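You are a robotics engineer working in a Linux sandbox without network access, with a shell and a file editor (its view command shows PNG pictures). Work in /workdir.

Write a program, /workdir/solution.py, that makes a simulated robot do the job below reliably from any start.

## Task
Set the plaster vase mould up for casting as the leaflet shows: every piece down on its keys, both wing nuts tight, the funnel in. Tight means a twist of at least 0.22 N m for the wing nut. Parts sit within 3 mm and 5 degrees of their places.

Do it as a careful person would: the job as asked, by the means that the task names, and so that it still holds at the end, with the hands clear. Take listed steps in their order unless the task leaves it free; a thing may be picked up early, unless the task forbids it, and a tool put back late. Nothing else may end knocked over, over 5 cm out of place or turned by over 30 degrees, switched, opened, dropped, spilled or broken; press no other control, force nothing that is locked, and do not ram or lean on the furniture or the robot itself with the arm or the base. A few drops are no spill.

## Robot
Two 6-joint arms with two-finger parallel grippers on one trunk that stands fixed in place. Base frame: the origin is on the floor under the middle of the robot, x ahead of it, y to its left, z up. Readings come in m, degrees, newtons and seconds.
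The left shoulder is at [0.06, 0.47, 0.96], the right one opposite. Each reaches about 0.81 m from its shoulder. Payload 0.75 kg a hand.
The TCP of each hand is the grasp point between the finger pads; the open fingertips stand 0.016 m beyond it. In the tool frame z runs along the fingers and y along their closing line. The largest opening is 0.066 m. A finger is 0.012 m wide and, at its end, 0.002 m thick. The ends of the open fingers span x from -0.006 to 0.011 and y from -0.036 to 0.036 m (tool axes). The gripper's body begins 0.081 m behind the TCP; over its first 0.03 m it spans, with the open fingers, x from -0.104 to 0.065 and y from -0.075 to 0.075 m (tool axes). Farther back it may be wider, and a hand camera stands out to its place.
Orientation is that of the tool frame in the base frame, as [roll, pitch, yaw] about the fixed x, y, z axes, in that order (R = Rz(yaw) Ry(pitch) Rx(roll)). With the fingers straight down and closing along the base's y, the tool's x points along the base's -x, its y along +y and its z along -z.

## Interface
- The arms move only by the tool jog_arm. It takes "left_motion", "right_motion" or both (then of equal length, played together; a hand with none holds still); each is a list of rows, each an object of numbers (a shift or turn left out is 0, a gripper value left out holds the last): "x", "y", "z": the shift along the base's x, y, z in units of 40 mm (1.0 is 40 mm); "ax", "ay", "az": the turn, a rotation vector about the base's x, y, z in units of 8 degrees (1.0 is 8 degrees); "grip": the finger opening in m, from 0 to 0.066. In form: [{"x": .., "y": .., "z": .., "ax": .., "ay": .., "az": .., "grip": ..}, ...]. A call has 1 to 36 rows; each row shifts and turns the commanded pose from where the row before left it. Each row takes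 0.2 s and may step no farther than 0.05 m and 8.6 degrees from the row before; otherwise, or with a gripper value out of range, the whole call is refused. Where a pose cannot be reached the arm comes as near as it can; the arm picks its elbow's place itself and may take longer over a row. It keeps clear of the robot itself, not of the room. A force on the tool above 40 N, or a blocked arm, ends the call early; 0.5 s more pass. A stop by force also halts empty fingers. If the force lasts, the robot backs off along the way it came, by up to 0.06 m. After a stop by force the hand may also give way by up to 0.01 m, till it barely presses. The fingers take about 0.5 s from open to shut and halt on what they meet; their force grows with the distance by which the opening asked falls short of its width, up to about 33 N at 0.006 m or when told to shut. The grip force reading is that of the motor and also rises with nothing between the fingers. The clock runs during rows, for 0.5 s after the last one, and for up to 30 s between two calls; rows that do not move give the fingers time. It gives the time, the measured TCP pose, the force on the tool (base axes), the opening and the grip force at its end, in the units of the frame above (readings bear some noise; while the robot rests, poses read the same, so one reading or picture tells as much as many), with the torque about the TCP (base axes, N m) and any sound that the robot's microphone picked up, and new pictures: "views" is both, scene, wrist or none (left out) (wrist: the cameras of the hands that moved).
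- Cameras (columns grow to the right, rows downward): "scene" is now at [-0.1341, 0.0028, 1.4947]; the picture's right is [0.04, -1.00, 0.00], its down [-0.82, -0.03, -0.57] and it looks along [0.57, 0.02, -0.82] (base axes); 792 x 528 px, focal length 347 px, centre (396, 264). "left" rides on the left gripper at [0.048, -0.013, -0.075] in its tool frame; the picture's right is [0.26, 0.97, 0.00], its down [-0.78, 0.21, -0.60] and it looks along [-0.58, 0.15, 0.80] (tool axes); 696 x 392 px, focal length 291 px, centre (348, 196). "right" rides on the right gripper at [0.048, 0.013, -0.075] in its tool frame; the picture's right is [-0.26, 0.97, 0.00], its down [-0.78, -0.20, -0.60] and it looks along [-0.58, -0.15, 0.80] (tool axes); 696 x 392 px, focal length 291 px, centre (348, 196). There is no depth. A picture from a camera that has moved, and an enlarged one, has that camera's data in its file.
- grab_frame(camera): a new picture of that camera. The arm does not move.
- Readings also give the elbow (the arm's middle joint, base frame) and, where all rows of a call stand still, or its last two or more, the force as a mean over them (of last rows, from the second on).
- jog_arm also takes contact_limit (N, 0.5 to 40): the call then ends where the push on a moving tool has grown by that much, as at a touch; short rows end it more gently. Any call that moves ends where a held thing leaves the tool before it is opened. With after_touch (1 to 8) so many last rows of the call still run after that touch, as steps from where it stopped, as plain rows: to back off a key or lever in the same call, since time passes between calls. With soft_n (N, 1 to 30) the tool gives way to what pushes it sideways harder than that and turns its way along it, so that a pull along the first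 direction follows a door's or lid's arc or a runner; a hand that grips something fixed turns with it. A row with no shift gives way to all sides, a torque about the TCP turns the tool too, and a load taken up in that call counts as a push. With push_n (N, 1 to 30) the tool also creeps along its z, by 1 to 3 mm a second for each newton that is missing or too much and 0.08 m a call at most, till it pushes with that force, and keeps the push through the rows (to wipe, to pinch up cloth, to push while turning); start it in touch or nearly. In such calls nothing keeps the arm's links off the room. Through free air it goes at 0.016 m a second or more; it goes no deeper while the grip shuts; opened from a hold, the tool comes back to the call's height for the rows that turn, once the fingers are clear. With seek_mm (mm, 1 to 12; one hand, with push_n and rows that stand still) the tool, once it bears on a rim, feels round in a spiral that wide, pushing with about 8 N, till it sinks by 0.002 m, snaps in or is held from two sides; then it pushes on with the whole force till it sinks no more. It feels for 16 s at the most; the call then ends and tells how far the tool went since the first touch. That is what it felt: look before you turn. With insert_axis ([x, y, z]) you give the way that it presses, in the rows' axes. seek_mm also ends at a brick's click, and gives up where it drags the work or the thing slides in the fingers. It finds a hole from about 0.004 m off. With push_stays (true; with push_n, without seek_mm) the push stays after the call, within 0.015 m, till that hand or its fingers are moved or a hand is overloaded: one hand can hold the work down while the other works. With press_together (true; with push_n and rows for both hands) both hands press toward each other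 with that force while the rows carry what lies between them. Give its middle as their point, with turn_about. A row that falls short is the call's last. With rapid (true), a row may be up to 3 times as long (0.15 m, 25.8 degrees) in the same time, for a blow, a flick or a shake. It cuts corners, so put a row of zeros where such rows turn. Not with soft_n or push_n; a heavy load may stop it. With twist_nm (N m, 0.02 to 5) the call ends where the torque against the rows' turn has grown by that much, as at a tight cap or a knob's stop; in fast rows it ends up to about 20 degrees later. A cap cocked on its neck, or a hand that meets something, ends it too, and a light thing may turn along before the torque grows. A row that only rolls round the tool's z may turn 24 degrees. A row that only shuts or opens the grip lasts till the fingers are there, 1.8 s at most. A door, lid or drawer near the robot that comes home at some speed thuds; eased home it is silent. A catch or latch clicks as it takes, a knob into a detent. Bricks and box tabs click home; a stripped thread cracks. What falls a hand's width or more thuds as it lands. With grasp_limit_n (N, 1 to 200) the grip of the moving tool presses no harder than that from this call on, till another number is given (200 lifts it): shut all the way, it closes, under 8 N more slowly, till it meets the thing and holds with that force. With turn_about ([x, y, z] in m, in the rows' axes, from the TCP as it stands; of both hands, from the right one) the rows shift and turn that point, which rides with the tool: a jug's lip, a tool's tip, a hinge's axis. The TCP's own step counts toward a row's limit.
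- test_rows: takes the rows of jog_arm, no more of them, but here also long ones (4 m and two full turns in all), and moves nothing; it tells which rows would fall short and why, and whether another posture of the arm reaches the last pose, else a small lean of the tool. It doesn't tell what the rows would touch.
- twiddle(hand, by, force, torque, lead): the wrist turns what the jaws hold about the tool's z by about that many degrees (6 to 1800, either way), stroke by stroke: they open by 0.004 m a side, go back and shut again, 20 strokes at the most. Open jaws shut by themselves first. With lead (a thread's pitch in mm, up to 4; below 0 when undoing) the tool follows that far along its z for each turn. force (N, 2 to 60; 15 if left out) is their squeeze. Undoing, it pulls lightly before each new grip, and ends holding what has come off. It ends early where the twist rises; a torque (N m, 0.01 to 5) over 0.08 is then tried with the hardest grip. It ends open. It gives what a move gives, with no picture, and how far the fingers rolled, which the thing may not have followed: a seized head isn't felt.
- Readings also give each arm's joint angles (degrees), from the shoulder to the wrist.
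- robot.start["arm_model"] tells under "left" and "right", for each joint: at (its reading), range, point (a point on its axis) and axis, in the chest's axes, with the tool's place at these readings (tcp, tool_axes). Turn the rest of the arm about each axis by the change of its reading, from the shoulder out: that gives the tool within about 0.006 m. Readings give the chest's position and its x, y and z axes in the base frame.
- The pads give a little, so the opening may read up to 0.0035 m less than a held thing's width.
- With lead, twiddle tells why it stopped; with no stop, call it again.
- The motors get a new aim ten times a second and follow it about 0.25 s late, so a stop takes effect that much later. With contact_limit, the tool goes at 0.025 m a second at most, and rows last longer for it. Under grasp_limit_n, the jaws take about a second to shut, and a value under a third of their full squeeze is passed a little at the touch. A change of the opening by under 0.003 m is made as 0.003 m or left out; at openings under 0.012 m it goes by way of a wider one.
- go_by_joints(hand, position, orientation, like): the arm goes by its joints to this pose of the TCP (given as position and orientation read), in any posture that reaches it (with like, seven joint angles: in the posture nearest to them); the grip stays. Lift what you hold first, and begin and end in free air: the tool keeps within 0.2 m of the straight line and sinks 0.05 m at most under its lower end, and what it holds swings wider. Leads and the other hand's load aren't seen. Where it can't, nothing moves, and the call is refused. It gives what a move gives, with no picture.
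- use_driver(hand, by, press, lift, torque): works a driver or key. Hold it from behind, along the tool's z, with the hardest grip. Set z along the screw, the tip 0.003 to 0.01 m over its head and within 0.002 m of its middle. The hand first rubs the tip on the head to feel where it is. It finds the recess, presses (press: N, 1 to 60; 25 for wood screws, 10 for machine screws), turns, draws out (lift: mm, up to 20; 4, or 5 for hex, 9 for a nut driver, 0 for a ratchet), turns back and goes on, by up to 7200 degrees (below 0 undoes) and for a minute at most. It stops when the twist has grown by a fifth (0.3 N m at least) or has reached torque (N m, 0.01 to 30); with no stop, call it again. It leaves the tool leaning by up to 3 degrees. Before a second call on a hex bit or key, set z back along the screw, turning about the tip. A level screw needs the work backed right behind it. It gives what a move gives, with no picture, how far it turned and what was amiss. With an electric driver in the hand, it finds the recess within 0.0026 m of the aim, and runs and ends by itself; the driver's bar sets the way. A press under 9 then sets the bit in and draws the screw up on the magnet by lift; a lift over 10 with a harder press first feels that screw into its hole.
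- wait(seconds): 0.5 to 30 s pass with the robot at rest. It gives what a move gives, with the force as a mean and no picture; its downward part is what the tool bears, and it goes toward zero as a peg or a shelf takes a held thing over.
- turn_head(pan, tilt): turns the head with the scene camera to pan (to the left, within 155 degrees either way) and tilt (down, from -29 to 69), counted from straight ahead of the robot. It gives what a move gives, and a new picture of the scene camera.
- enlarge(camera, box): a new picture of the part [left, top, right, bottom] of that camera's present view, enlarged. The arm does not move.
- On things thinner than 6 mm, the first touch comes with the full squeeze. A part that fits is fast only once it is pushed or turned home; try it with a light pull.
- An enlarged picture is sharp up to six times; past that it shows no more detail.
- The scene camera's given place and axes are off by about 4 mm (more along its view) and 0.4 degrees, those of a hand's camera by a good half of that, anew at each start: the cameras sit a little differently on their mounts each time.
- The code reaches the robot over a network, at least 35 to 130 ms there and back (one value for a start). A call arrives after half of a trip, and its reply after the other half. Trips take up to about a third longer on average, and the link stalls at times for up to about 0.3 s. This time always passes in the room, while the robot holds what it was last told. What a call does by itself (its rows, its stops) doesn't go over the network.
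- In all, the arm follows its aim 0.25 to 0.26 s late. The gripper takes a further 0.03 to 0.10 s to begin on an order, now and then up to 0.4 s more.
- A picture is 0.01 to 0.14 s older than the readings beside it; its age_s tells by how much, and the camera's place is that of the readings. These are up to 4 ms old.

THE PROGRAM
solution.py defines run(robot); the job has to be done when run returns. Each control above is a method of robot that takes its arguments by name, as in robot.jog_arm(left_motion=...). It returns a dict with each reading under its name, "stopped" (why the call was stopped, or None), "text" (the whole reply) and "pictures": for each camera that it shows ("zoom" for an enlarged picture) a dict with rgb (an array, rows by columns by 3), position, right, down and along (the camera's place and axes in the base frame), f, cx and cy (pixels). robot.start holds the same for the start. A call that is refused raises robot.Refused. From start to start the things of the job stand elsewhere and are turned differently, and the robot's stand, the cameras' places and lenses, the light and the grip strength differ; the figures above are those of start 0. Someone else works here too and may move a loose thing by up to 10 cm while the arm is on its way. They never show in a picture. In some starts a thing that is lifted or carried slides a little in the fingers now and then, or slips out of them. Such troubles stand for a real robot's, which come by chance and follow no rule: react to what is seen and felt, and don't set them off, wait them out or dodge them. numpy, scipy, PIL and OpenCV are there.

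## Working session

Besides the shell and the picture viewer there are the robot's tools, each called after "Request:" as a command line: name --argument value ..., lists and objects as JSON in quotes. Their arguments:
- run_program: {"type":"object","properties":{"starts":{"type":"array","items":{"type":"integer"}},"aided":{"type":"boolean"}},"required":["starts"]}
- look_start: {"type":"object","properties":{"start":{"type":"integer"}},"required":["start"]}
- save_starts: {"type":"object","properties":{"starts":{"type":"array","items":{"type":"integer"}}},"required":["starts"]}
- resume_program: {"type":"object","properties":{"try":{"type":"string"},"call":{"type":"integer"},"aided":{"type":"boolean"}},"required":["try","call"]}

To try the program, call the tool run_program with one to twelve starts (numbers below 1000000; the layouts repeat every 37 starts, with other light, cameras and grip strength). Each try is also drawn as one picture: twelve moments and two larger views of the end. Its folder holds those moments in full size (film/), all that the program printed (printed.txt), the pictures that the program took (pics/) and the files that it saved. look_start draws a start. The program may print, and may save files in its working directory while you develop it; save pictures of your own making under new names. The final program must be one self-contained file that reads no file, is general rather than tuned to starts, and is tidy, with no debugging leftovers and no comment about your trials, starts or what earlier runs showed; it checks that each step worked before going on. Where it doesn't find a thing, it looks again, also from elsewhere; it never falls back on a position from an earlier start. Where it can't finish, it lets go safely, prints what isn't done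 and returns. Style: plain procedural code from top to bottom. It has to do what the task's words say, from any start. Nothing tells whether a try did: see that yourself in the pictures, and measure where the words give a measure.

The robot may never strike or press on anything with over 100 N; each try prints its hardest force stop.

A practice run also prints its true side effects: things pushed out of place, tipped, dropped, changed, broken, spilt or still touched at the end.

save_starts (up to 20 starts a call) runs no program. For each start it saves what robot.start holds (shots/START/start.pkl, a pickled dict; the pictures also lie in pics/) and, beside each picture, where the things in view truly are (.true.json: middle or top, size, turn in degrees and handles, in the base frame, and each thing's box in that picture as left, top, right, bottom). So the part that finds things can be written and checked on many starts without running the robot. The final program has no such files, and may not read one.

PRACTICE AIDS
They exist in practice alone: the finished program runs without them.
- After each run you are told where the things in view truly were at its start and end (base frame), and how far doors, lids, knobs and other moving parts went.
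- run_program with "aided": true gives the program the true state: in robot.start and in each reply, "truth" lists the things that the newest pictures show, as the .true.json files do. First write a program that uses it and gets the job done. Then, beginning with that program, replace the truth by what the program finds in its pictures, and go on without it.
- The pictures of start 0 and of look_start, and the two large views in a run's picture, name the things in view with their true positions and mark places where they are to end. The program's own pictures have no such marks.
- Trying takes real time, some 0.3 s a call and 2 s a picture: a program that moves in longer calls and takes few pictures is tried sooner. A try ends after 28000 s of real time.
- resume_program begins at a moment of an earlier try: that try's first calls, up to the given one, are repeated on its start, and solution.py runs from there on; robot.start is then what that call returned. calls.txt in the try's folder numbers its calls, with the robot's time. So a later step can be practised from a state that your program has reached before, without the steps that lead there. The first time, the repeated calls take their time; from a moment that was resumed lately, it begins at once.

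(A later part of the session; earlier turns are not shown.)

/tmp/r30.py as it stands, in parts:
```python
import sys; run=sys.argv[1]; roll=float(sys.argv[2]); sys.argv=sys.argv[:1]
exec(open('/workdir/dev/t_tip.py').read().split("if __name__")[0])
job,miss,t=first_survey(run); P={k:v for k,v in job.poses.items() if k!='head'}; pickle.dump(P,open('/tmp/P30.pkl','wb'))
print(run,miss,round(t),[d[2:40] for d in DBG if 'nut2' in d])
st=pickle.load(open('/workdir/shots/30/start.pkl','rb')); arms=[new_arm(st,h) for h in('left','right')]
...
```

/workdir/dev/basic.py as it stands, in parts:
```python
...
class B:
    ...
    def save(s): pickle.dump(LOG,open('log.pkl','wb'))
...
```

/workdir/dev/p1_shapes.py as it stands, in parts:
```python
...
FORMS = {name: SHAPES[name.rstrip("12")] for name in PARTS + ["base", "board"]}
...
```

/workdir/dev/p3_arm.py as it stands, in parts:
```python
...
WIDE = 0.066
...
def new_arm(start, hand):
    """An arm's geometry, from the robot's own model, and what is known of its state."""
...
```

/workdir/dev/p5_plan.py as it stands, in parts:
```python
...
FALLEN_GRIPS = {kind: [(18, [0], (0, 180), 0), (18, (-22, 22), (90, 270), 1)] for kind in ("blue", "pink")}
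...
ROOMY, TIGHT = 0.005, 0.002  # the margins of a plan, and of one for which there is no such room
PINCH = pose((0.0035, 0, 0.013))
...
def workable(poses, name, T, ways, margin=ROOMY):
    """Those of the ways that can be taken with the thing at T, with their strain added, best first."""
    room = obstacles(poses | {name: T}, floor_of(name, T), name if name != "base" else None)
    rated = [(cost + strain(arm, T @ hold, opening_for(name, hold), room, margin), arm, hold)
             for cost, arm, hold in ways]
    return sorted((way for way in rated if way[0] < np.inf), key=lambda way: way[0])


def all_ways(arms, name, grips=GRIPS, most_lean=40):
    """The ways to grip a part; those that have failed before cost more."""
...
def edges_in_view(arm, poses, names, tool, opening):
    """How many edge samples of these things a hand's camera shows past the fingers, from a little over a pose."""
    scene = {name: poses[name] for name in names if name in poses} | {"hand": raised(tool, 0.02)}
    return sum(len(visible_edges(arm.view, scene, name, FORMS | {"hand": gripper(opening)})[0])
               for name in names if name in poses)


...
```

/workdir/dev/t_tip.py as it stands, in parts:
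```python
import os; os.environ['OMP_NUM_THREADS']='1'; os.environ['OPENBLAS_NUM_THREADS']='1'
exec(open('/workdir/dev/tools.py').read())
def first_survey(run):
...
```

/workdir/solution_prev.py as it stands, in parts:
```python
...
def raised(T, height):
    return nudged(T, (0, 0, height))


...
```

```bash
cd /workdir/dev; sed -i 's/run=sys.argv\[1\]/folder=sys.argv[1]/; s/first_survey(run)/first_survey(folder)/; s/print(run,/print(folder,/' /tmp/r30.py; (time python3 /tmp/r30.py 034_start104 11.25 > /tmp/a.txt 2>&1 &  time python3 /tmp/r30.py 034_start141 -11.25 > /tmp/b.txt 2>&1; wait); cat /tmp/a.txt /tmp/b.txt
```

```text
034_start104 [] 29 ['search nut2 0.55 (array([ 0.557, -0.07', 'search nut2 0.52 (array([ 0.443, -0.17', 'search nut2 0.64 (array([ 0.442, -0.17', 'search nut2 0.72 (array([0.547, 0.122,', 'search nut2 0.83 (array([ 0.627, -0.08', 'search nut2 0.31 (array([0.596, 0.125,', 'search nut2 0.48 (array([ 0.628, -0.21', 'search nut2 0.6 (array([ 0.445, -0.176', 'search nut2 0.73 (array([0.552, 0.123,', 'search nut2 0.93 (array([ 0.258, -0.20']
    43.8 right lean 2 dir [-0.03  0.01] x [ 0.96 -0.28 -0.03] roll -0 pinch 0.7551 313
    50.9 right lean 12 dir [-0.19  0.06] x [-0.94  0.27  0.2 ] roll 0 pinch 0.7551 403
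3 s
[ 0.258 -0.205  0.764] tilt 128 yaw -106 roll -0 -> [ 0.539 -0.31   0.769] tilt 90 yaw -1 roll 0 48.9 right 
   lean 2 dir [-0.03  0.01] x [ 0.96 -0.28 -0.03] roll -0 pinch 0.7551 
   lean 40 dir [-0.01 -0.64] x [ 0.01  0.77 -0.64] roll 0 pinch 0.7689 [  55.   21.  126.    3.   34. -112.] [ 30.  58.  58. -34.  87. 129.]
Traceback (most recent call last):
  File "/tmp/r30.py", line 14, in <module>
    P['nut2']=goal@flat(0,0,0,roll)
                   ~~~~^^^^^^^^^^^^
  File "/workdir/dev/p0_head.py", line 40, in flat
    return pose((x, y, z), (0, 0, yaw))
  File "/workdir/dev/p0_head.py", line 34, in pose
    T[:3, :3] = cv2.Rodrigues(np.radians(np.array(turn, float)))[0]
                                         ~~~~~~~~^^^^^^^^^^^^^
TypeError: float() argument must be a string or a real number, not 'function'
034_start141 [] 24 ['search nut2 0.58 (array([0.651, 0.113,', 'search nut2 0.57 (array([0.558, 0.302,', 'search nut2 0.54 (array([ 0.653, -0.18', 'search nut2 0.72 (array([0.543, 0.143,', 'search nut2 0.97 (array([ 0.252, -0.18']
    44.6 right lean 2 dir [-0.03  0.01] x [ 0.96 -0.26 -0.03] roll 0 pinch 0.7551 311
    50.7 right lean 12 dir [-0.2   0.05] x [-0.94  0.26  0.2 ] roll -0 pinch 0.7551 399
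3 s
[ 0.255 -0.191  0.764] tilt 128 yaw -105 roll 0 -> [ 0.537 -0.292  0.769] tilt 90 yaw 0 roll 0 49.7 right 
   lean 2 dir [-0.03  0.01] x [ 0.96 -0.26 -0.03] roll 0 pinch 0.7551 
   lean 40 dir [ 0.   -0.64] x [-0.    0.77 -0.64] roll 0 pinch 0.7688 [  56.   22.  123.    3.   35. -110.] [ 32.  60.  54. -33.  89. 129.]
Traceback (most recent call last):
  File "/tmp/r30.py", line 14, in <module>
    P['nut2']=goal@flat(0,0,0,roll)
                   ~~~~^^^^^^^^^^^^
  File "/workdir/dev/p0_head.py", line 40, in flat
    return pose((x, y, z), (0, 0, yaw))
  File "/workdir/dev/p0_head.py", line 34, in pose
    T[:3, :3] = cv2.Rodrigues(np.radians(np.array(turn, float)))[0]
                                         ~~~~~~~~^^^^^^^^^^^^^
TypeError: float() argument must be a string or a real number, not 'function'
real	0m28.613s
user	0m26.324s
sys	0m1.080s

real	0m32.635s
user	0m31.286s
sys	0m0.781s
```

```bash
cd /workdir/dev; sed -i 's/roll=float/rolled=float/; s/flat(0,0,0,roll)/flat(0,0,0,rolled)/' /tmp/r30.py; (python3 /tmp/r30.py 034_start104 11.25 > /tmp/a.txt 2>&1 &  python3 /tmp/r30.py 034_start141 -11.25 > /tmp/b.txt 2>&1; wait); tail -n +2 /tmp/a.txt; tail -n +2 /tmp/b.txt; cat x_30.py; cat p3_arm.py
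```

```text
    43.8 right lean 2 dir [-0.03  0.01] x [ 0.96 -0.28 -0.03] roll -0 pinch 0.7551 313
    50.9 right lean 12 dir [-0.19  0.06] x [-0.94  0.27  0.2 ] roll 0 pinch 0.7551 403
3 s
[ 0.258 -0.205  0.764] tilt 128 yaw -106 roll -0 -> [ 0.539 -0.31   0.769] tilt 90 yaw -1 roll 0 48.9 right 
   lean 2 dir [-0.03  0.01] x [ 0.96 -0.28 -0.03] roll -0 pinch 0.7551 
   lean 40 dir [-0.01 -0.64] x [ 0.01  0.77 -0.64] roll 0 pinch 0.7689 [  55.   21.  126.    3.   34. -112.] [ 30.  58.  58. -34.  87. 129.]
    7.3 right lean 40 dir [0.01 0.64] x [0.   0.77 0.64] roll 0 pinch 0.7677 637
    7.6 right lean 40 dir [0.01 0.64] x [-0.   -0.77 -0.64] roll -0 pinch 0.7677 1809
    10.1 right lean 30 dir [0.01 0.5 ] x [0.01 0.87 0.5 ] roll 0 pinch 0.7677 603
    10.3 right lean 30 dir [0.01 0.5 ] x [-0.01 -0.87 -0.5 ] roll -0 pinch 0.7677 2139
    13.3 right lean 20 dir [0.01 0.34] x [0.01 0.94 0.34] roll 0 pinch 0.7677 478
    13.4 right lean 20 dir [0.01 0.34] x [-0.01 -0.94 -0.34] roll -0 pinch 0.7677 2193
1 s
[ 0.539 -0.31   0.769] tilt 90 yaw -1 roll 11 -> [ 0.519 -0.34   0.76 ] tilt 0 yaw -136 roll -0 7.7 right 
   lean 40 dir [0.01 0.64] x [-0.   -0.77 -0.64] roll -0 pinch 0.7677 
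   lean 50 dir [-0.42  0.64] x [-0.35  0.54  0.77] roll 0 pinch 0.7759 [   1.   45.   87.   49.   58. -119.] [-1. 60. 60. 39. 93. 46.]
    44.6 right lean 2 dir [-0.03  0.01] x [ 0.96 -0.26 -0.03] roll 0 pinch 0.7551 311
    50.7 right lean 12 dir [-0.2   0.05] x [-0.94  0.26  0.2 ] roll -0 pinch 0.7551 399
3 s
[ 0.255 -0.191  0.764] tilt 128 yaw -105 roll 0 -> [ 0.537 -0.292  0.769] tilt 90 yaw 0 roll 0 49.7 right 
   lean 2 dir [-0.03  0.01] x [ 0.96 -0.26 -0.03] roll 0 pinch 0.7551 
   lean 40 dir [ 0.   -0.64] x [-0.    0.77 -0.64] roll 0 pinch 0.7688 [  56.   22.  123.    3.   35. -110.] [ 32.  60.  54. -33.  89. 129.]
    7.3 right lean 40 dir [-0.    0.64] x [0.   0.77 0.64] roll -0 pinch 0.7676 640
    7.6 right lean 40 dir [-0.    0.64] x [-0.   -0.77 -0.64] roll 0 pinch 0.7676 1780
    10.1 right lean 30 dir [-0.   0.5] x [0.   0.87 0.5 ] roll -0 pinch 0.7676 588
    10.3 right lean 30 dir [-0.   0.5] x [-0.   -0.87 -0.5 ] roll 0 pinch 0.7676 2094
    13.4 right lean 20 dir [-0.    0.34] x [0.   0.94 0.34] roll -0 pinch 0.7676 465
    13.4 right lean 20 dir [-0.    0.34] x [-0.   -0.94 -0.34] roll 0 pinch 0.7676 2159
1 s
[ 0.537 -0.292  0.769] tilt 90 yaw 0 roll -11 -> [ 0.537 -0.322  0.76 ] tilt 0 yaw 135 roll 0 7.6 right 
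   lean 40 dir [-0.    0.64] x [-0.   -0.77 -0.64] roll 0 pinch 0.7676 
   lean 50 dir [0.43 0.64] x [0.36 0.53 0.77] roll -0 pinch 0.7758 [   3.   45.   86.   49.   58. -117.] [  2.  37. 111.  94.  39.  43.]
def layout(s): return pickle.load(open('/tmp/P30.pkl','rb'))


# ---------------------------------------------------------------- the arms' kinematics

JOINTS = [0, 1, 3, 4, 5, 6]
PLAY = np.array([0.11, 0.8, 0.36, 0.14, 0.15, 0.15])  # degrees of aim that friction swallows
STILL = np.array([0.04, 0.1, 0.1, 0.1, 0.1, 0.15])  # a joint with less to turn is left to its friction
SAG = np.array([0, -0.9, -0.5, 0, 0.1, 0])  # the aim that bears the arm's weight, before any is learned
OFFSETS = np.array([1, 1, 1.5, 3, 3, 3, 5, 3, 3])  # how far the joints (degrees) and the whole arm (mm) may read wrong
STRETCHED = 22.0  # the elbow's angle with the arm all but straight
WIDE = 0.066


def read_pose(reply, hand):
    T = pose(reply[hand + "_position"])
    T[:3, :3] = Rotation.from_euler("xyz", reply[hand + "_orientation"], degrees=True).as_matrix()
    return T


def new_arm(start, hand):
    """An arm's geometry, from the robot's own model, and what is known of its state."""
    model, chest = start["arm_model"][hand], np.array(start["chest position"])
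    points, read = np.array(model["point"])[JOINTS] + chest, read_pose(start, hand)
    tool = pose(model["tcp"] + chest)
    tool[:3, :3] = Rotation.from_matrix(np.array(model["tool_axes"]).T).as_matrix()
    at, mount = np.array(model["at"])[JOINTS], inv(read) @ camera_pose(start["pictures"][hand])
    return SimpleNamespace(
        name=hand, side=1 if hand == "left" else -1, points=points, tool=tool, at=at,
        axes=np.array(model["axis"])[JOINTS], limits=np.array(model["range"])[JOINTS],
        shoulder=points[1], hand_length=size(tool[:3, 3] - points[4]),
        reach=size(points[2] - points[1]) + size(points[4] - points[2]),
        told_mount=mount, mount=None, view=make_view(start["pictures"][hand], "hand", mount), outlooks={},
        read=read, aim=read, angles=at, bias=SAG, doubt=10.0,
        offsets=np.zeros(9), spread=np.diag(OFFSETS ** 2), error=(np.zeros(3), np.zeros(3)),
        width=start[hand + "_width"], held=None, hold=None, parked=False, shunned=[])


def forward(arm, angles):
    """The tool's pose at these joint angles, and its shift (m) and turn for a degree of each."""
    T, axes, points = np.eye(4), [], []
    for point, axis, change in zip(arm.points, arm.axes, angles - arm.at):
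        axes.append(T[:3, :3] @ axis)
        points.append(carry(T, point))
        joint = pose(point, axis * change)
        joint[:3, 3] -= joint[:3, :3] @ point
        T = T @ joint
    T = T @ arm.tool
    return T, np.c_[np.radians(np.cross(axes, T[:3, 3] - np.array(points))), axes].T


def solve_joints(arm, goal, angles, bounded=True):
    """The joint angles for a pose. Near the end of its reach or of a joint, the tool leans and keeps its place."""
    low, high = arm.limits[:, 0] + 6, arm.limits[:, 1] - 6
    low[2], low[5], high[5] = STRETCHED, -np.inf, np.inf
    weights = np.repeat([10 / MM, 1], 3)
    for _ in range(15):
        T, J = forward(arm, angles)
        J, miss = J * weights[:, None], np.concatenate(gap(goal, T)) * weights
        step = np.linalg.lstsq(J, miss, rcond=1e-7)[0]
        if bounded and np.any((angles + step < low) | (angles + step > high)):
            step = lsq_linear(J, miss, (low - angles, high - angles), method="bvls").x
        angles = angles + step * min(1.0, 25 / (np.abs(step).max() + 1e-9))
        if np.abs(step).max() < 1e-2:
            break
    return angles


def wrist_of(arm, T):
    """From the shoulder to the wrist, for this pose of the tool."""
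    return T[:3, 3] - arm.hand_length * T[:3, 2] - arm.shoulder


def spare_reach(arm, T):
    return arm.reach - size(wrist_of(arm, T))


def posture(arm, T):
    """The elbow-up joint angles for a pose of the tool."""
    wrist = wrist_of(arm, T)
    azimuth = np.degrees(np.arctan2(wrist[1], wrist[0]))
    roll = arm.side * wrap(yaw_of(T) - 180 - azimuth)
    angles = solve_joints(arm, T, np.array([-arm.side * azimuth, 25, 85, 0, 65, roll]))
    angles[5] = wrap(angles[5])
    return angles


def upright(at, yaw, lean=0.0):
    """A pose of the tool with its fingers down; a lean takes the wrist toward the camera's side."""
    return pose(at, (0, 0, yaw)) @ pose(turn=(0, 180 - lean, 0))


def true_pose(arm):
    return nudged(arm.read, *arm.error)


def as_read(arm, T):
    return nudged(T, -arm.error[0], -arm.error[1])


def error_rates(arm, angles):
    """How the tool's error (mm, degrees) follows from the offsets of the joints and of the whole arm."""
    return np.c_[forward(arm, angles)[1] / np.repeat([MM, 1], 3)[:, None], np.eye(6)[:, :3]]


def expected_error(arm, angles):
    error = error_rates(arm, angles) @ arm.offsets
    return error[:3] * MM, error[3:]


def learn_error(arm):
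    """Refines the arm's offsets by the error that has just been seen."""
    rates, spread = error_rates(arm, arm.angles), arm.spread + np.diag((0.08 * OFFSETS) ** 2)
    gain = spread @ rates.T @ np.linalg.inv(rates @ spread @ rates.T + np.diag(np.repeat([2.0, 0.7], 3) ** 2))
    arm.offsets = arm.offsets + gain @ (np.r_[arm.error[0] / MM, arm.error[1]] - rates @ arm.offsets)
    arm.spread = spread - gain @ rates @ spread


# ---------------------------------------------------------------- moving

def note(job, reply):
    """Takes in a reply's readings."""
    job.reply = reply
    for arm in job.arms:
        arm.read, arm.width = read_pose(reply, arm.name), reply[arm.name + "_width"]
        arm.angles = solve_joints(arm, arm.read, np.array(reply[arm.name + "_joint angles"])[JOINTS], False)
    return reply


def rows_of(plans):
    """For each step of the (arm, aims) pairs, a row for each arm; long steps are split."""
    steps = []
    for gaps in zip(*([gap(b, a) for a, b in zip([arm.aim] + aims, aims)] for arm, aims in plans)):
        count = int(max(max(size(shift) / 0.045, size(turn) / 8.3) for shift, turn in gaps)) + 1
        rows = [np.r_[shift / 0.04, turn / 8] / count for shift, turn in gaps]
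        steps += [[dict(zip(("x", "y", "z", "ax", "ay", "az"), row.tolist())) for row in rows] for _ in range(count)]
    return steps


def jog(job, plans, grip=None, **options):
    """Plays the aims of (arm, aims) pairs together; tells whether all of it ran."""
    steps = rows_of(plans)
    for row in steps[0] if grip is not None else []:
        row["grip"] = float(grip)
    for first in range(0, len(steps), 36):
        motions = {arm.name + "_motion": [step[k] for step in steps[first:first + 36]]
                   for k, (arm, _) in enumerate(plans)}
        reply = note(job, job.robot.jog_arm(views="none", **motions, **options))
        ran = not reply["stopped"] and "out of reach" not in reply["text"]
        if reply.get("sound"): dbg("SOUND", reply["sound"], reply["time_s"])  # DBG
        for arm, aims in plans:
            arm.aim, arm.doubt, arm.parked = (aims[-1], arm.doubt, False) if ran else (arm.read, 10.0, False)
        if not ran:
            dbg("STOPPED", reply["time_s"], reply["stopped"], [l for l in reply["text"].split("\n") if "reach" in l])  # DBG
            return False
    return True


def set_grip(job, arms, opening, **options):
    jog(job, [(arm, [arm.aim] * 3) for arm in arms], opening, **options)


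def led_aims(arm, path):
    """Aims for a path of joint angles that lead each joint by its play, in the way it turns."""
    aims, turned, way = [], arm.angles, np.zeros(6)
    for angles in path:
        moves = np.abs(angles - turned) > STILL
        way, turned = np.where(moves, np.sign(angles - turned), way), np.where(moves, angles, turned)
        aims.append(forward(arm, angles + arm.bias + way * PLAY)[0])
    return aims


def follow(job, paths, free=True, **options):
    """Moves (arm, joint path) pairs together. In free air a share of the miss at the end is learned,
    the larger the farther the arm has come."""
    for arm, path in paths:
        arm.doubt += 0.15 + (size(gap(forward(arm, path[-1])[0], arm.read)[0]) / 0.025) ** 2
    before = [arm.angles for arm, _ in paths]  # DBG
    ran = jog(job, [(arm, led_aims(arm, path + path[-1:])) for arm, path in paths], **options)
    for (arm, path), b in zip(paths, before): open("moves.txt", "a").write(f"{job.reply['time_s']} {arm.name[0]} {int(free)} n{len(path)} want {(path[-1] - b).round(2)} miss {(path[-1] - arm.angles).round(2)} bias {arm.bias.round(2)} d {arm.doubt:.1f} mm {(gap(arm.read, forward(arm, path[-1])[0])[0] / MM).round(1)}\n")  # DBG
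    if ran and free:
        for arm, path in paths:
            miss = path[-1] - arm.angles
            arm.doubt = arm.doubt / (arm.doubt + 1)
            arm.bias = arm.bias + arm.doubt * miss * min(1.0, 2.5 / (np.abs(miss).max() + 1e-9))
    return ran


def eased(count):
    """Shares of a way, from rest to rest, that take no step longer than one in count."""
    steps = np.minimum(np.minimum(np.arange(1, count + 3), np.arange(count + 2, 0, -1)), 3)
    return np.cumsum(steps) / steps.sum()


def straight(arm, angles, goal, step=0.012):
    """The joint path from these angles along a straight line to a pose, as the arm reads it."""
    start, path = forward(arm, angles)[0], []
    shift, turn = gap(goal, start)
    for share in eased(int(max(size(shift) / step, size(turn) / 3)) + 1):
        angles = solve_joints(arm, nudged(start, share * shift, share * turn), angles)
        path.append(angles)
    return path


def swept(arm, angles, goal):
    """The joint path on which all joints turn evenly from these angles to those."""
    shares = np.linspace(0, 1, 6)[:, None]
    stations = [forward(arm, between)[0] for between in angles + shares * (goal - angles)]
    gaps = [gap(b, a) for a, b in zip(stations, stations[1:])]
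    count = int(5 * max(max(size(shift) / 0.03, size(turn) / 6.5) for shift, turn in gaps)) + 1
    return list(angles + eased(count)[:, None] * (goal - angles))


def shift_by(job, arm, shift, step=0.012, **options):
    return follow(job, [(arm, straight(arm, arm.angles, nudged(arm.read, shift), step))], **options)


def glide(job, arm, goal, step=0.012, **options):
    """Moves the tool along a straight line to a true pose."""
    return follow(job, [(arm, straight(arm, arm.angles, as_read(arm, goal), step))], **options)


def miss_of(arm, goal, points):
    """How far the worst of these points of the tool is off; its height counts less."""
    off = carry(goal, points) - carry(true_pose(arm), points)
    return max(np.linalg.norm(off[:, :2], axis=1).max(), 0.7 * np.abs(off[:, 2]).max())


def settle(job, arm, goal, points, slack):
    """Corrects the tool till these points of it are within the slack of a true pose."""
    for attempt in range(8):
        dbg("   settle", round(miss_of(arm, goal, points) / MM, 1), *((g * k).round(1) for g, k in zip(gap(goal, true_pose(arm)), (1000, 1))))  # DBG
        if miss_of(arm, goal, points) < slack * max(1, attempt / 4):
            break
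        if not glide(job, arm, goal):
            return False
    return miss_of(arm, goal, points) < 2.5 * slack
```

```bash
cd /workdir/runs; sed -n 1,45p 034_start104/dbg.txt | cut -c1-220; echo ------; sed -n 1,60p 034_start141/dbg.txt | cut -c1-220
```

```text
  search board 0.82 (array([0.439, 0.02 , 0.75 ]), -90)
  search base 0.93 (array([0.479, 0.02 , 0.76 ]), 90)
  search foot 0.92 (array([0.341, 0.221, 0.76 ]), 90)
  search blue1 0.97 (array([0.44 , 0.199, 0.76 ]), -90)
  search blue2 0.96 (array([0.54 , 0.298, 0.76 ]), 0)
  search pink1 0.95 (array([0.539, 0.199, 0.76 ]), 90)
  search pink2 0.94 (array([0.441, 0.299, 0.76 ]), 0)
  search top 0.99 (array([ 0.419, -0.286,  0.76 ]), 4)
  search funnel 0.75 (array([ 0.411, -0.181,  0.76 ]), 3)
  search bar 0.96 (array([0.302, 0.018, 0.76 ]), 105)
  search nut1 0.91 (array([ 0.572, -0.08 ,  0.76 ]), 138)
  search nut2 0.55 (array([ 0.557, -0.075,  0.76 ]), 122)
  search nut2 0.45 (array([0.359, 0.174, 0.769]), 7)
  search nut2 0.93 (array([ 0.254, -0.205,  0.768]), -106)
mount left 0.95 [-4.86 -1.06  0.99] [-0.02  0.13 -0.18]
      [o001]
mount right 0.95 [ 0.3  -0.27  2.5 ] [0.06 0.1  0.08]
      [o002]
CALL 22 ['foot'] missing [] 60.5
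  TRUTH nut [0.252, -0.196, 0.757] [0.743, 0.772] -103.0 belief off [ 4. -9. 25.]
FERRY nut1 right 7.9 [ 0.54 -0.24] [-0. -0.  1.]  60.5
   thing [-0.9 -0.8 -0. ] [-0.   0.  -1.1] nut1:0.98/207 funnel:0.93/40 base:0.96/247 board:0.60/222
      [o003]
   sight 0.93 [  1.1 -13.2  -0.5] [ 0.8  1.2 -2.1] off [  1.1 -13.2  -0.5] [ 0.8  1.2 -2.1] L
   thing [ 0.3  0.9 -0. ] [-0.   0.  -0.2] nut1:0.87/238 base:0.95/84 board:1.00/46
      [o004]
   sight 0.83 [  1.7 -11.7   1.6] [ 0.4  1.  -2.2] off [0.7 1.5 2.1] [-0.4 -0.3 -0.1] 
   settle 2.5 [-1.8  1.6 -2.1] [ 0.4  0.3 -0. ]
   settle 1.0 [ 0.  -1.  -0.1] [0.2 0.  0.1]
  reach nut1 short 1.2 [-1.4  2.1  1.2]
  grip nut1 width 0.0384 32.6
   hold 0.89 [ 0.3 -0.3 -0.2] [0.3 0.4 0.2]
   load Hnut1:0.88/246 top:0.98/244 board:1.00/124
      [o005]
   sight 0.91 [  0.6 -11.6   2.8] [ 0.4  1.  -1.7] off [ 2.3 -1.1  1.3] [-0.  -0.2  0.4] L
   hold 0.93 [-0.  -0.   0.1] [0.1 0.  0.1]
   load Hnut1:0.87/245 top:0.99/222 board:1.00/96
      [o006]
   sight 0.91 [ -0.2 -11.3   3. ] [ 0.3  0.8 -1.8] off [-0.8  0.3  0.2] [-0.  -0.1 -0.1] 
   settle 1.4 [-1.2  0.  -0.1] [0.2 0.1 0.4]
   hold 0.91 [ 0.1 -0.  -0.2] [0.  0.1 0.2]
   load Hnut1:0.89/245 top:0.99/170 board:0.99/73
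      [o007]
   sight 0.92 [  0.1 -11.    3.6] [ 0.2  0.6 -1.8] off [0.3 0.3 0.6] [-0.1 -0.2  0.1] 
  lower over 0.3 [ 0.8 -0.2  0.3] [ 0.  -0.1 -0.3]
------
  search board 0.84 (array([0.435, 0.041, 0.75 ]), -90)
  search base 0.95 (array([0.474, 0.039, 0.76 ]), 89)
  search foot 0.9 (array([0.336, 0.24 , 0.76 ]), 90)
  search blue1 0.97 (array([0.436, 0.22 , 0.76 ]), -90)
  search blue2 0.96 (array([0.536, 0.32 , 0.76 ]), 0)
  search pink1 0.98 (array([0.536, 0.22 , 0.76 ]), 90)
  search pink2 0.95 (array([0.436, 0.32 , 0.76 ]), 0)
  search top 0.99 (array([ 0.415, -0.267,  0.76 ]), 5)
  search funnel 0.76 (array([ 0.407, -0.163,  0.76 ]), 2)
  search bar 0.98 (array([0.297, 0.036, 0.76 ]), 105)
  search nut1 0.95 (array([ 0.568, -0.06 ,  0.76 ]), 139)
  search nut2 0.58 (array([0.651, 0.113, 0.75 ]), 161)
  search nut2 0.62 (array([0.513, 0.15 , 0.769]), -3)
  search nut2 0.96 (array([ 0.25 , -0.187,  0.768]), -107)
mount left 0.95 [-0.74 -0.43  5.88] [-0.    0.19 -0.13]
      [o001]
mount right 0.93 [ 1.56 -0.33  0.55] [-0.07  0.04  0.22]
      [o002]
CALL 22 ['foot'] missing [] 61.5
  TRUTH nut [0.252, -0.196, 0.757] [0.743, 0.772] -103.0 belief off [ 0.  7. 25.]
FERRY nut1 right 8.4 [ 0.337 -0.122] [0. 0. 1.]  61.5
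   thing [-0.2  0.1  0. ] [ 0. -0. -1.] nut1:0.97/159 base:1.00/109 board:1.00/77
      [o003]
   sight 0.91 [-1.5  6.   1.9] [ 0.2  1.6 -1.4] off [-1.5  6.   1.9] [ 0.2  1.6 -1.4] L
   thing [ 0.4 -1.4 -0. ] [ 0. -0. -1.] nut1:0.95/273 base:1.00/45 board:1.00/87
      [o004]
   sight 0.92 [-0.5  3.5  1.5] [ 0.4  2.6 -1.3] off [ 1.1 -2.4 -0.4] [0.2 1.  0. ] 
   settle 1.3 [-0.3  0.9  1. ] [-0.4 -1.  -1.1]
   settle 2.4 [-1.   2.1  1.9] [ 0.1  0.  -0. ]
   settle 1.0 [-0.3  0.9  1. ] [ 0.  -0.2 -0. ]
  reach nut1 short -0.7 [-0.   0.2 -0.7]
  grip nut1 width 0.0388 23.4
   hold 0.92 [-1.6 -0.4 -1.1] [-0.2 -0.  -0.5]
   load top:0.99/185 nut2:0.44/177 funnel:0.91/161 base:0.96/81 board:1.00/191
      [o005]
   sight 0.81 [-1.1  3.8  2.1] [-0.   0.4 -1.7] off [-0.9  0.9 -0.6] [-0.3  1.   0.2] L
   hold 0.91 [-0.  -0.   0.1] [0.1 0.1 0. ]
   load top:0.98/192 nut2:0.41/167 funnel:0.96/167 base:0.92/64 board:1.00/112
      [o006]
   sight 0.8 [-1.   2.1  1.7] [ 0.1  0.2 -1.5] off [ 0.1 -1.8 -0.4] [ 0.1 -0.2  0.3] 
   settle 2.0 [-0.6  1.9  0.4] [-0.1  0.2  0. ]
   hold 0.92 [ 0.   0.  -0.2] [-0.8 -0.2 -0.5]
   load top:0.97/196 nut2:0.46/136 funnel:1.00/192 base:0.92/38 board:1.00/70
      [o007]
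   sight 0.83 [-1.3  1.9  1.6] [ 0.1  0.1 -1.6] off [-0.3 -0.1 -0.1] [-0.  -0.1 -0.1] 
  lower over 0.2 [ 1.4  1.9 -0. ] [ 0.1 -0.6  0.7]
CALL 56 ['foot'] missing [] 148.7
  TRUTH nut [0.252, -0.196, 0.757] [0.743, 0.772] -103.0 belief off [ 1.  6. 25.]
FERRY nut2 right 45.7 [ 0.537 -0.312] [ 0.  1. -0.]  148.7
   thing [ 0.5 -0.4 -0. ] [0.  0.  2.9] nut2:0.91/197 top:0.95/332 bar:0.67/6 funnel:0.81/139 board:0.99/249
      [o008]
   sight 0.86 [-3.3  3.7  5.8] [ 0.2  1.7 -1.6] off [-2.7 -0.8  3.5] [ 0.4  0.9 -0.1] L
   thing [-1.8  0.5 -0. ] [ 0.   0.  -1.5] nut2:0.93/197 top:0.96/266 funnel:0.88/48 board:0.99/196
      [o009]
   sight 0.89 [-5.7  4.6  7.3] [ 0.6  1.7 -1.5] off [-2.4  0.9  1.5] [0.4 0.  0.1] 
   settle 2.8 [ 0.7  2.4 -0.5] [ 0.1 -0.1 -1.4]
   settle 0.9 [-0.3 -0.8 -1.2] [-0.1 -0.2 -0.4]
  reach nut2 short 1.1 [0.2 1.  1.1]
  grip nut2 width 0.0384 22.8
   hold 0.91 [-2.2 -0.8  2.2] [0.1 1.  0.6]
```

```bash
cd /workdir/runs; sed -n 46,85p 034_start104/dbg.txt | cut -c1-220; echo ------; sed -n 60,100p 034_start141/dbg.txt | cut -c1-220; ls 034_start104 | grep -E '^(o00[89]|o01[0-2]|state)' | head -30; cat ../dev/o.py
```

```text
  gone nut2 0.87
  search nut2 0.56 (array([ 0.61 , -0.055,  0.754]), 24)
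  search nut2 0.51 (array([0.484, 0.19 , 0.769]), -4)
  search nut2 0.9 (array([ 0.256, -0.204,  0.768]), -106)
CALL 52 ['foot'] missing [] 141.3
  TRUTH nut [0.252, -0.196, 0.757] [0.743, 0.772] -103.0 belief off [ 4. -8. 25.]
FERRY nut2 right 45.3 [ 0.539 -0.31 ] [ 0.  1. -0.]  141.3
   thing [3.5 2.1 0. ] [0.  0.  3.1] nut2:0.80/212 bar:0.49/140 board:1.00/119
      [o008]
   sight 0.77 [ 7.1 -5.2  7.4] [-1.8  5.4 -2.5] off [6.7 2.9 6.9] [-1.5  4.5 -0.1] 
   thing [ 0.1  0.3 -0. ] [-0.   0.   0.4] nut2:0.87/209 board:1.00/100
      [o009]
   sight 0.83 [ 4.9 -5.5  7.3] [-2.7  4.7 -2.2] off [-2.2 -0.3 -0.1] [-0.9 -0.7  0.3] 
   settle 4.2 [2.6 3.  1.3] [0.9 0.5 0.4]
   settle 0.8 [0.6 0.2 0.5] [ 0.3  0.1 -0.2]
  reach nut2 short 2.1 [0.3 0.1 2.1]
STOPPED 177.2 stopped in row 1 (right hand): the force on the tool passed its limit at 61 N (the readings are from after the stop); the commanded pose is now the measured one []
  grip nut2 width 0.0474 0.2
SETBACK 1 foot 180.7
  gone nut2 0.23
  search nut2 0.6 (array([ 0.61 , -0.06 ,  0.755]), 126)
  search nut2 0.46 (array([0.356, 0.176, 0.769]), 13)
  search nut2 0.77 (array([ 0.599, -0.049,  0.778]), -95)
      [o010]
   sight 0.83 [ 5.9 -4.3  1.4] [1.3 0.9 0.4] off [ 5.9 -4.3  1.4] [1.3 0.9 0.4] 
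  search nut2 0.43 (array([0.51 , 0.283, 0.76 ]), 154)
  search nut2 0.77 (array([0.528, 0.337, 0.769]), 3)
  search nut2 0.47 (array([0.385, 0.192, 0.778]), -75)
      [o011]
   sight 0.89 [ 6.4 -5.8  1.5] [1.6 1.1 0.4] off [ 6.4 -5.8  1.5] [1.6 1.1 0.4] 
  search nut2 0.57 (array([ 0.631, -0.05 ,  0.756]), -122)
  search nut2 0.67 (array([0.65 , 0.075, 0.759]), 108)
  search nut2 0.77 (array([0.657, 0.071, 0.768]), 92)
      [o012]
   sight 0.88 [ 5.4 -4.3  0.8] [1.6 0.2 0.4] off [ 5.4 -4.3  0.8] [1.6 0.2 0.4] 
  search nut2 0.0 (array([0., 0., 0.]), 0)
  search nut2 0.0 (array([-0.   ,  0.01 ,  0.009]), 0)
  search nut2 0.74 (array([0.639, 0.125, 0.768]), -98)
      [o013]
   sight 0.88 [ 6.3 -5.7  1.3] [1.3 0.8 0.5] off [ 6.3 -5.7  1.3] [1.3 0.8 0.5] 
------
   hold 0.91 [-2.2 -0.8  2.2] [0.1 1.  0.6]
   load board:1.00/106
      [o010]
   sight 0.91 [-3.6  6.9  2.3] [ 0.3  0.2 -1.7] off [-0.9  1.4 -0.5] [-0.  0.  0.] L
   hold 0.92 [-0.  -0.   0.1] [0.3 0.6 0.3]
   load board:1.00/99
      [o011]
   sight 0.91 [-4.   7.2  2.1] [ 0.1  0.2 -1.7] off [-0.5  0.4 -0.2] [-0.2 -0.1  0. ] 
   settle 1.4 [-1. -1. -1.] [ 0.6  0.4 -0. ]
   hold 0.91 [-0.3 -0.1  0.4] [-0.1  0.1  0.1]
   load board:1.00/86
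      [o012]
   sight 0.9 [-4.1  7.1  2.1] [ 0.1  0.2 -1.7] off [-0.1 -0.1  0. ] [-0.  0. -0.] 
  lower over -1.2 [ 1.7  0.3 -1.2] [-0.1 -0.2 -0.3]
  gone nut2 0.71
  search nut2 0.6 (array([ 0.548, -0.319,  0.76 ]), 137)
  search nut2 0.52 (array([0.56 , 0.3  , 0.769]), 20)
  search nut2 0.8 (array([ 0.594, -0.06 ,  0.778]), -88)
      [o013]
   sight 0.83 [-1.8 10.2  1.4] [1.5 0.7 1. ] off [-1.8 10.2  1.4] [1.5 0.7 1. ] 
  search nut2 0.63 (array([0.478, 0.235, 0.76 ]), 46)
  search nut2 0.76 (array([0.519, 0.355, 0.769]), 5)
  search nut2 0.83 (array([0.585, 0.214, 0.778]), 91)
      [o014]
   sight 0.9 [-1.6 10.6  1.3] [1.6 0.9 1.1] off [-1.6 10.6  1.3] [1.6 0.9 1.1] 
  search nut2 0.0 (array([0., 0., 0.]), 0)
  search nut2 0.69 (array([ 0.654, -0.137,  0.759]), 139)
  search nut2 0.5 (array([0.574, 0.189, 0.778]), -159)
      [o015]
   sight 0.89 [-0.2 10.3 -0.1] [ 1.9 -0.1  1.1] off [-0.2 10.3 -0.1] [ 1.9 -0.1  1.1] 
  search nut2 0.77 (array([0.619, 0.127, 0.752]), 168)
  search nut2 0.62 (array([0.552, 0.126, 0.769]), 8)
  search nut2 0.73 (array([0.634, 0.156, 0.768]), -85)
      [o016]
   sight 0.88 [-0.1 10.4  1.1] [1.6 0.7 1.1] off [-0.1 10.4  1.1] [1.6 0.7 1.1] 
  search nut2 0.58 (array([0.394, 0.226, 0.76 ]), 56)
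  search nut2 0.67 (array([0.413, 0.22 , 0.769]), -106)
  search nut2 0.51 (array([0.3  , 0.438, 0.778]), 0)
      [o017]
   sight 0.93 [-3.2  6.5  0.5] [ 0.2  0.8 -1.5] off [-0.4  0.5 -3.7] [-0.3 -0.6 -0.4] 
  search nut2 0.69 (array([ 0.53 , -0.319,  0.76 ]), 43)
o008_sight.jpg
o009_sight.jpg
o010_search.jpg
o011_search.jpg
o012_search.jpg
state_136.pkl
state_171.pkl
state_188.pkl
state_22.pkl
state_221.pkl
state_238.pkl
state_273.pkl
state_310.pkl
state_344.pkl
state_372.pkl
state_405.pkl
state_436.pkl
state_480.pkl
state_52.pkl
state_561.pkl
state_573.pkl
state_577.pkl
state_581.pkl
state_585.pkl
state_589.pkl
state_593.pkl
state_597.pkl
state_601.pkl
state_605.pkl
state_609.pkl
"""o.py run n n n ...: stacks overlay pictures into /tmp/a.png (S = scale)"""
import sys,glob,os
from PIL import Image
ims=[Image.open(glob.glob(f'/workdir/runs/{sys.argv[1]}/o{int(k):03d}_*.jpg')[0]) for k in sys.argv[2:]]
W=1500; x=y=h=0; pos=[]
for i in ims:
    if x+i.width>W: x=0; y+=h; h=0
    pos.append((x,y)); x+=i.width; h=max(h,i.height)
out=Image.new('RGB',(max(p[0]+i.width for p,i in zip(pos,ims)),y+h))
for p,i in zip(pos,ims): out.paste(i,p)
s=float(os.environ.get('S',1)); out.resize((int(out.width*s),int(out.height*s)),Image.LANCZOS).save('/tmp/a.png')
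```

```bash
cd /workdir/dev; python3 - <<'E'
from PIL import Image
ims=[Image.open(f'/workdir/runs/034_start{s}/o{k:03d}_sight.jpg') for s in (104,141) for k in (8,9)]
out=Image.new('RGB',(1392,784))
for i,im in enumerate(ims): out.paste(im,(696*(i%2),392*(i//2)))
out.save('/tmp/a.png')
E
```

```text
(no output)
```

View /tmp/a.png

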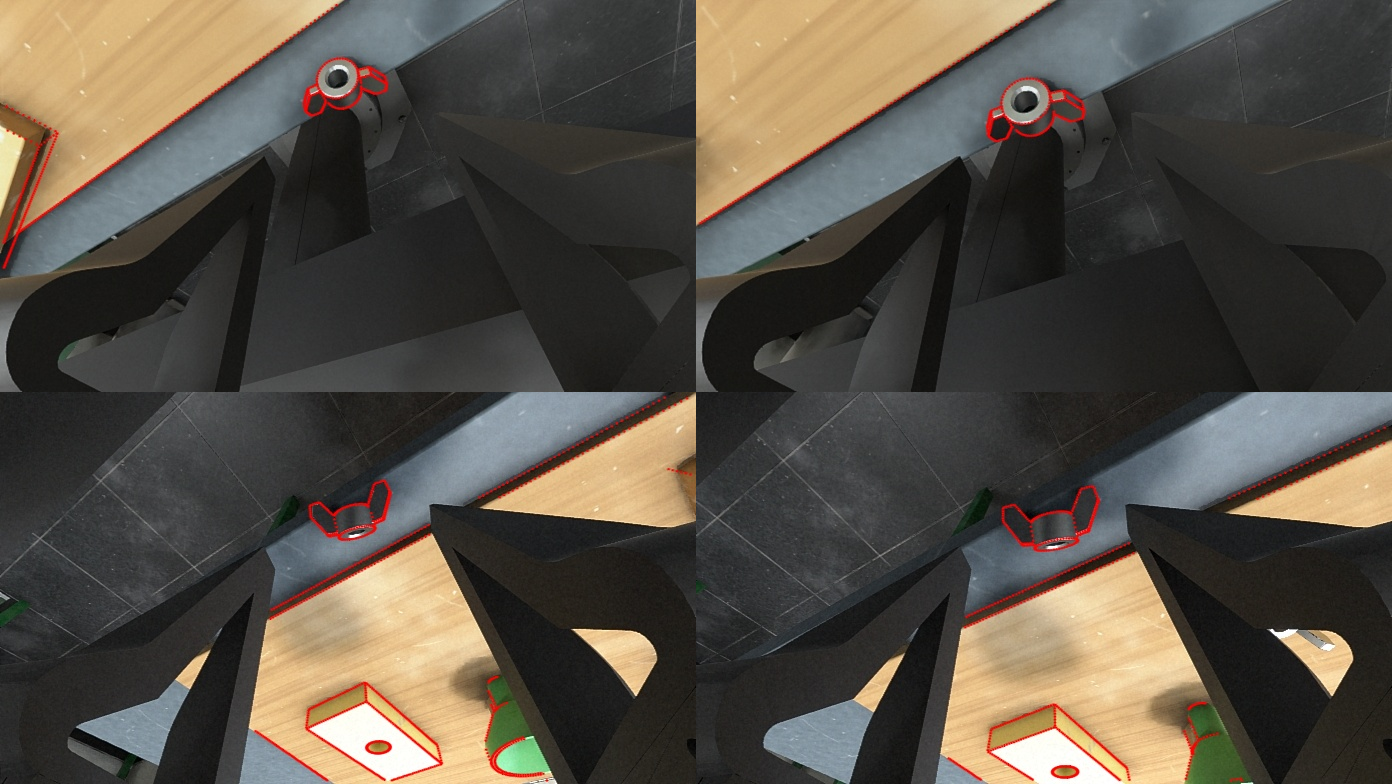

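```bash
cd /workdir/dev; cat > /tmp/r31.py <<'E'
exec(open('/workdir/dev/tools.py').read())
P=pickle.load(open('/tmp/P30.pkl','rb'))
st=pickle.load(open('/workdir/shots/30/start.pkl','rb')); arms=[new_arm(st,h) for h in('left','right')]
def lean(T): return f"lean {np.degrees(np.arccos(-T[2,2])):.0f} x {T[:,0][:3].round(2)} pinch {(T@PINCH)[2,3]:.4f}"
for margin in (ROOMY,TIGHT):
  for c,a,h in workable(P,'nut2',P['nut2'],all_ways(arms,'nut2',FALLEN_GRIPS,180),margin):
    T=P['nut2']@h
    print(margin,round(c,1),lean(T),[{n:k for n in FORMS if (k:=edges_in_view(a,P,[n],raised(T,up),WIDE))} for up in (0,0.03)])
E
python3 /tmp/r31.py
```

```text
0.005 43.8 lean 2 x [ 0.96 -0.28 -0.03] pinch 0.7551 [{'nut2': 210, 'board': 103}, {'bar': 113, 'nut2': 212, 'board': 129}]
0.005 50.9 lean 12 x [-0.94  0.27  0.2 ] pinch 0.7551 [{'top': 44, 'nut2': 197, 'funnel': 22, 'board': 140}, {'top': 152, 'bar': 3, 'nut2': 198, 'funnel': 65, 'board': 322}]
0.002 43.8 lean 2 x [ 0.96 -0.28 -0.03] pinch 0.7551 [{'nut2': 210, 'board': 103}, {'bar': 113, 'nut2': 212, 'board': 129}]
0.002 49.0 lean 2 x [-0.96  0.28  0.03] pinch 0.7551 [{'top': 169, 'nut2': 195, 'funnel': 55, 'board': 290}, {'top': 336, 'bar': 14, 'nut2': 198, 'funnel': 199, 'board': 405}]
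0.002 50.9 lean 12 x [-0.94  0.27  0.2 ] pinch 0.7551 [{'top': 44, 'nut2': 197, 'funnel': 22, 'board': 140}, {'top': 152, 'bar': 3, 'nut2': 198, 'funnel': 65, 'board': 322}]
0.002 51.1 lean 12 x [ 0.94 -0.27 -0.2 ] pinch 0.7551 [{'nut2': 208, 'board': 102}, {'bar': 69, 'nut2': 211, 'board': 118}]
0.002 58.9 lean 22 x [-0.89  0.26  0.37] pinch 0.7551 [{'nut2': 197, 'board': 131}, {'top': 54, 'nut2': 214, 'funnel': 20, 'board': 175}]
0.002 59.3 lean 22 x [ 0.89 -0.26 -0.37] pinch 0.7551 [{'nut2': 203, 'board': 100}, {'nut2': 208, 'board': 107}]
0.002 69.0 lean 32 x [ 0.82 -0.24 -0.53] pinch 0.7551 [{'nut2': 133, 'board': 98}, {'nut2': 206, 'board': 92}]
0.002 71.0 lean 32 x [-0.82  0.24  0.53] pinch 0.7551 [{'nut2': 212, 'board': 121}, {'nut2': 214, 'board': 161}]
```

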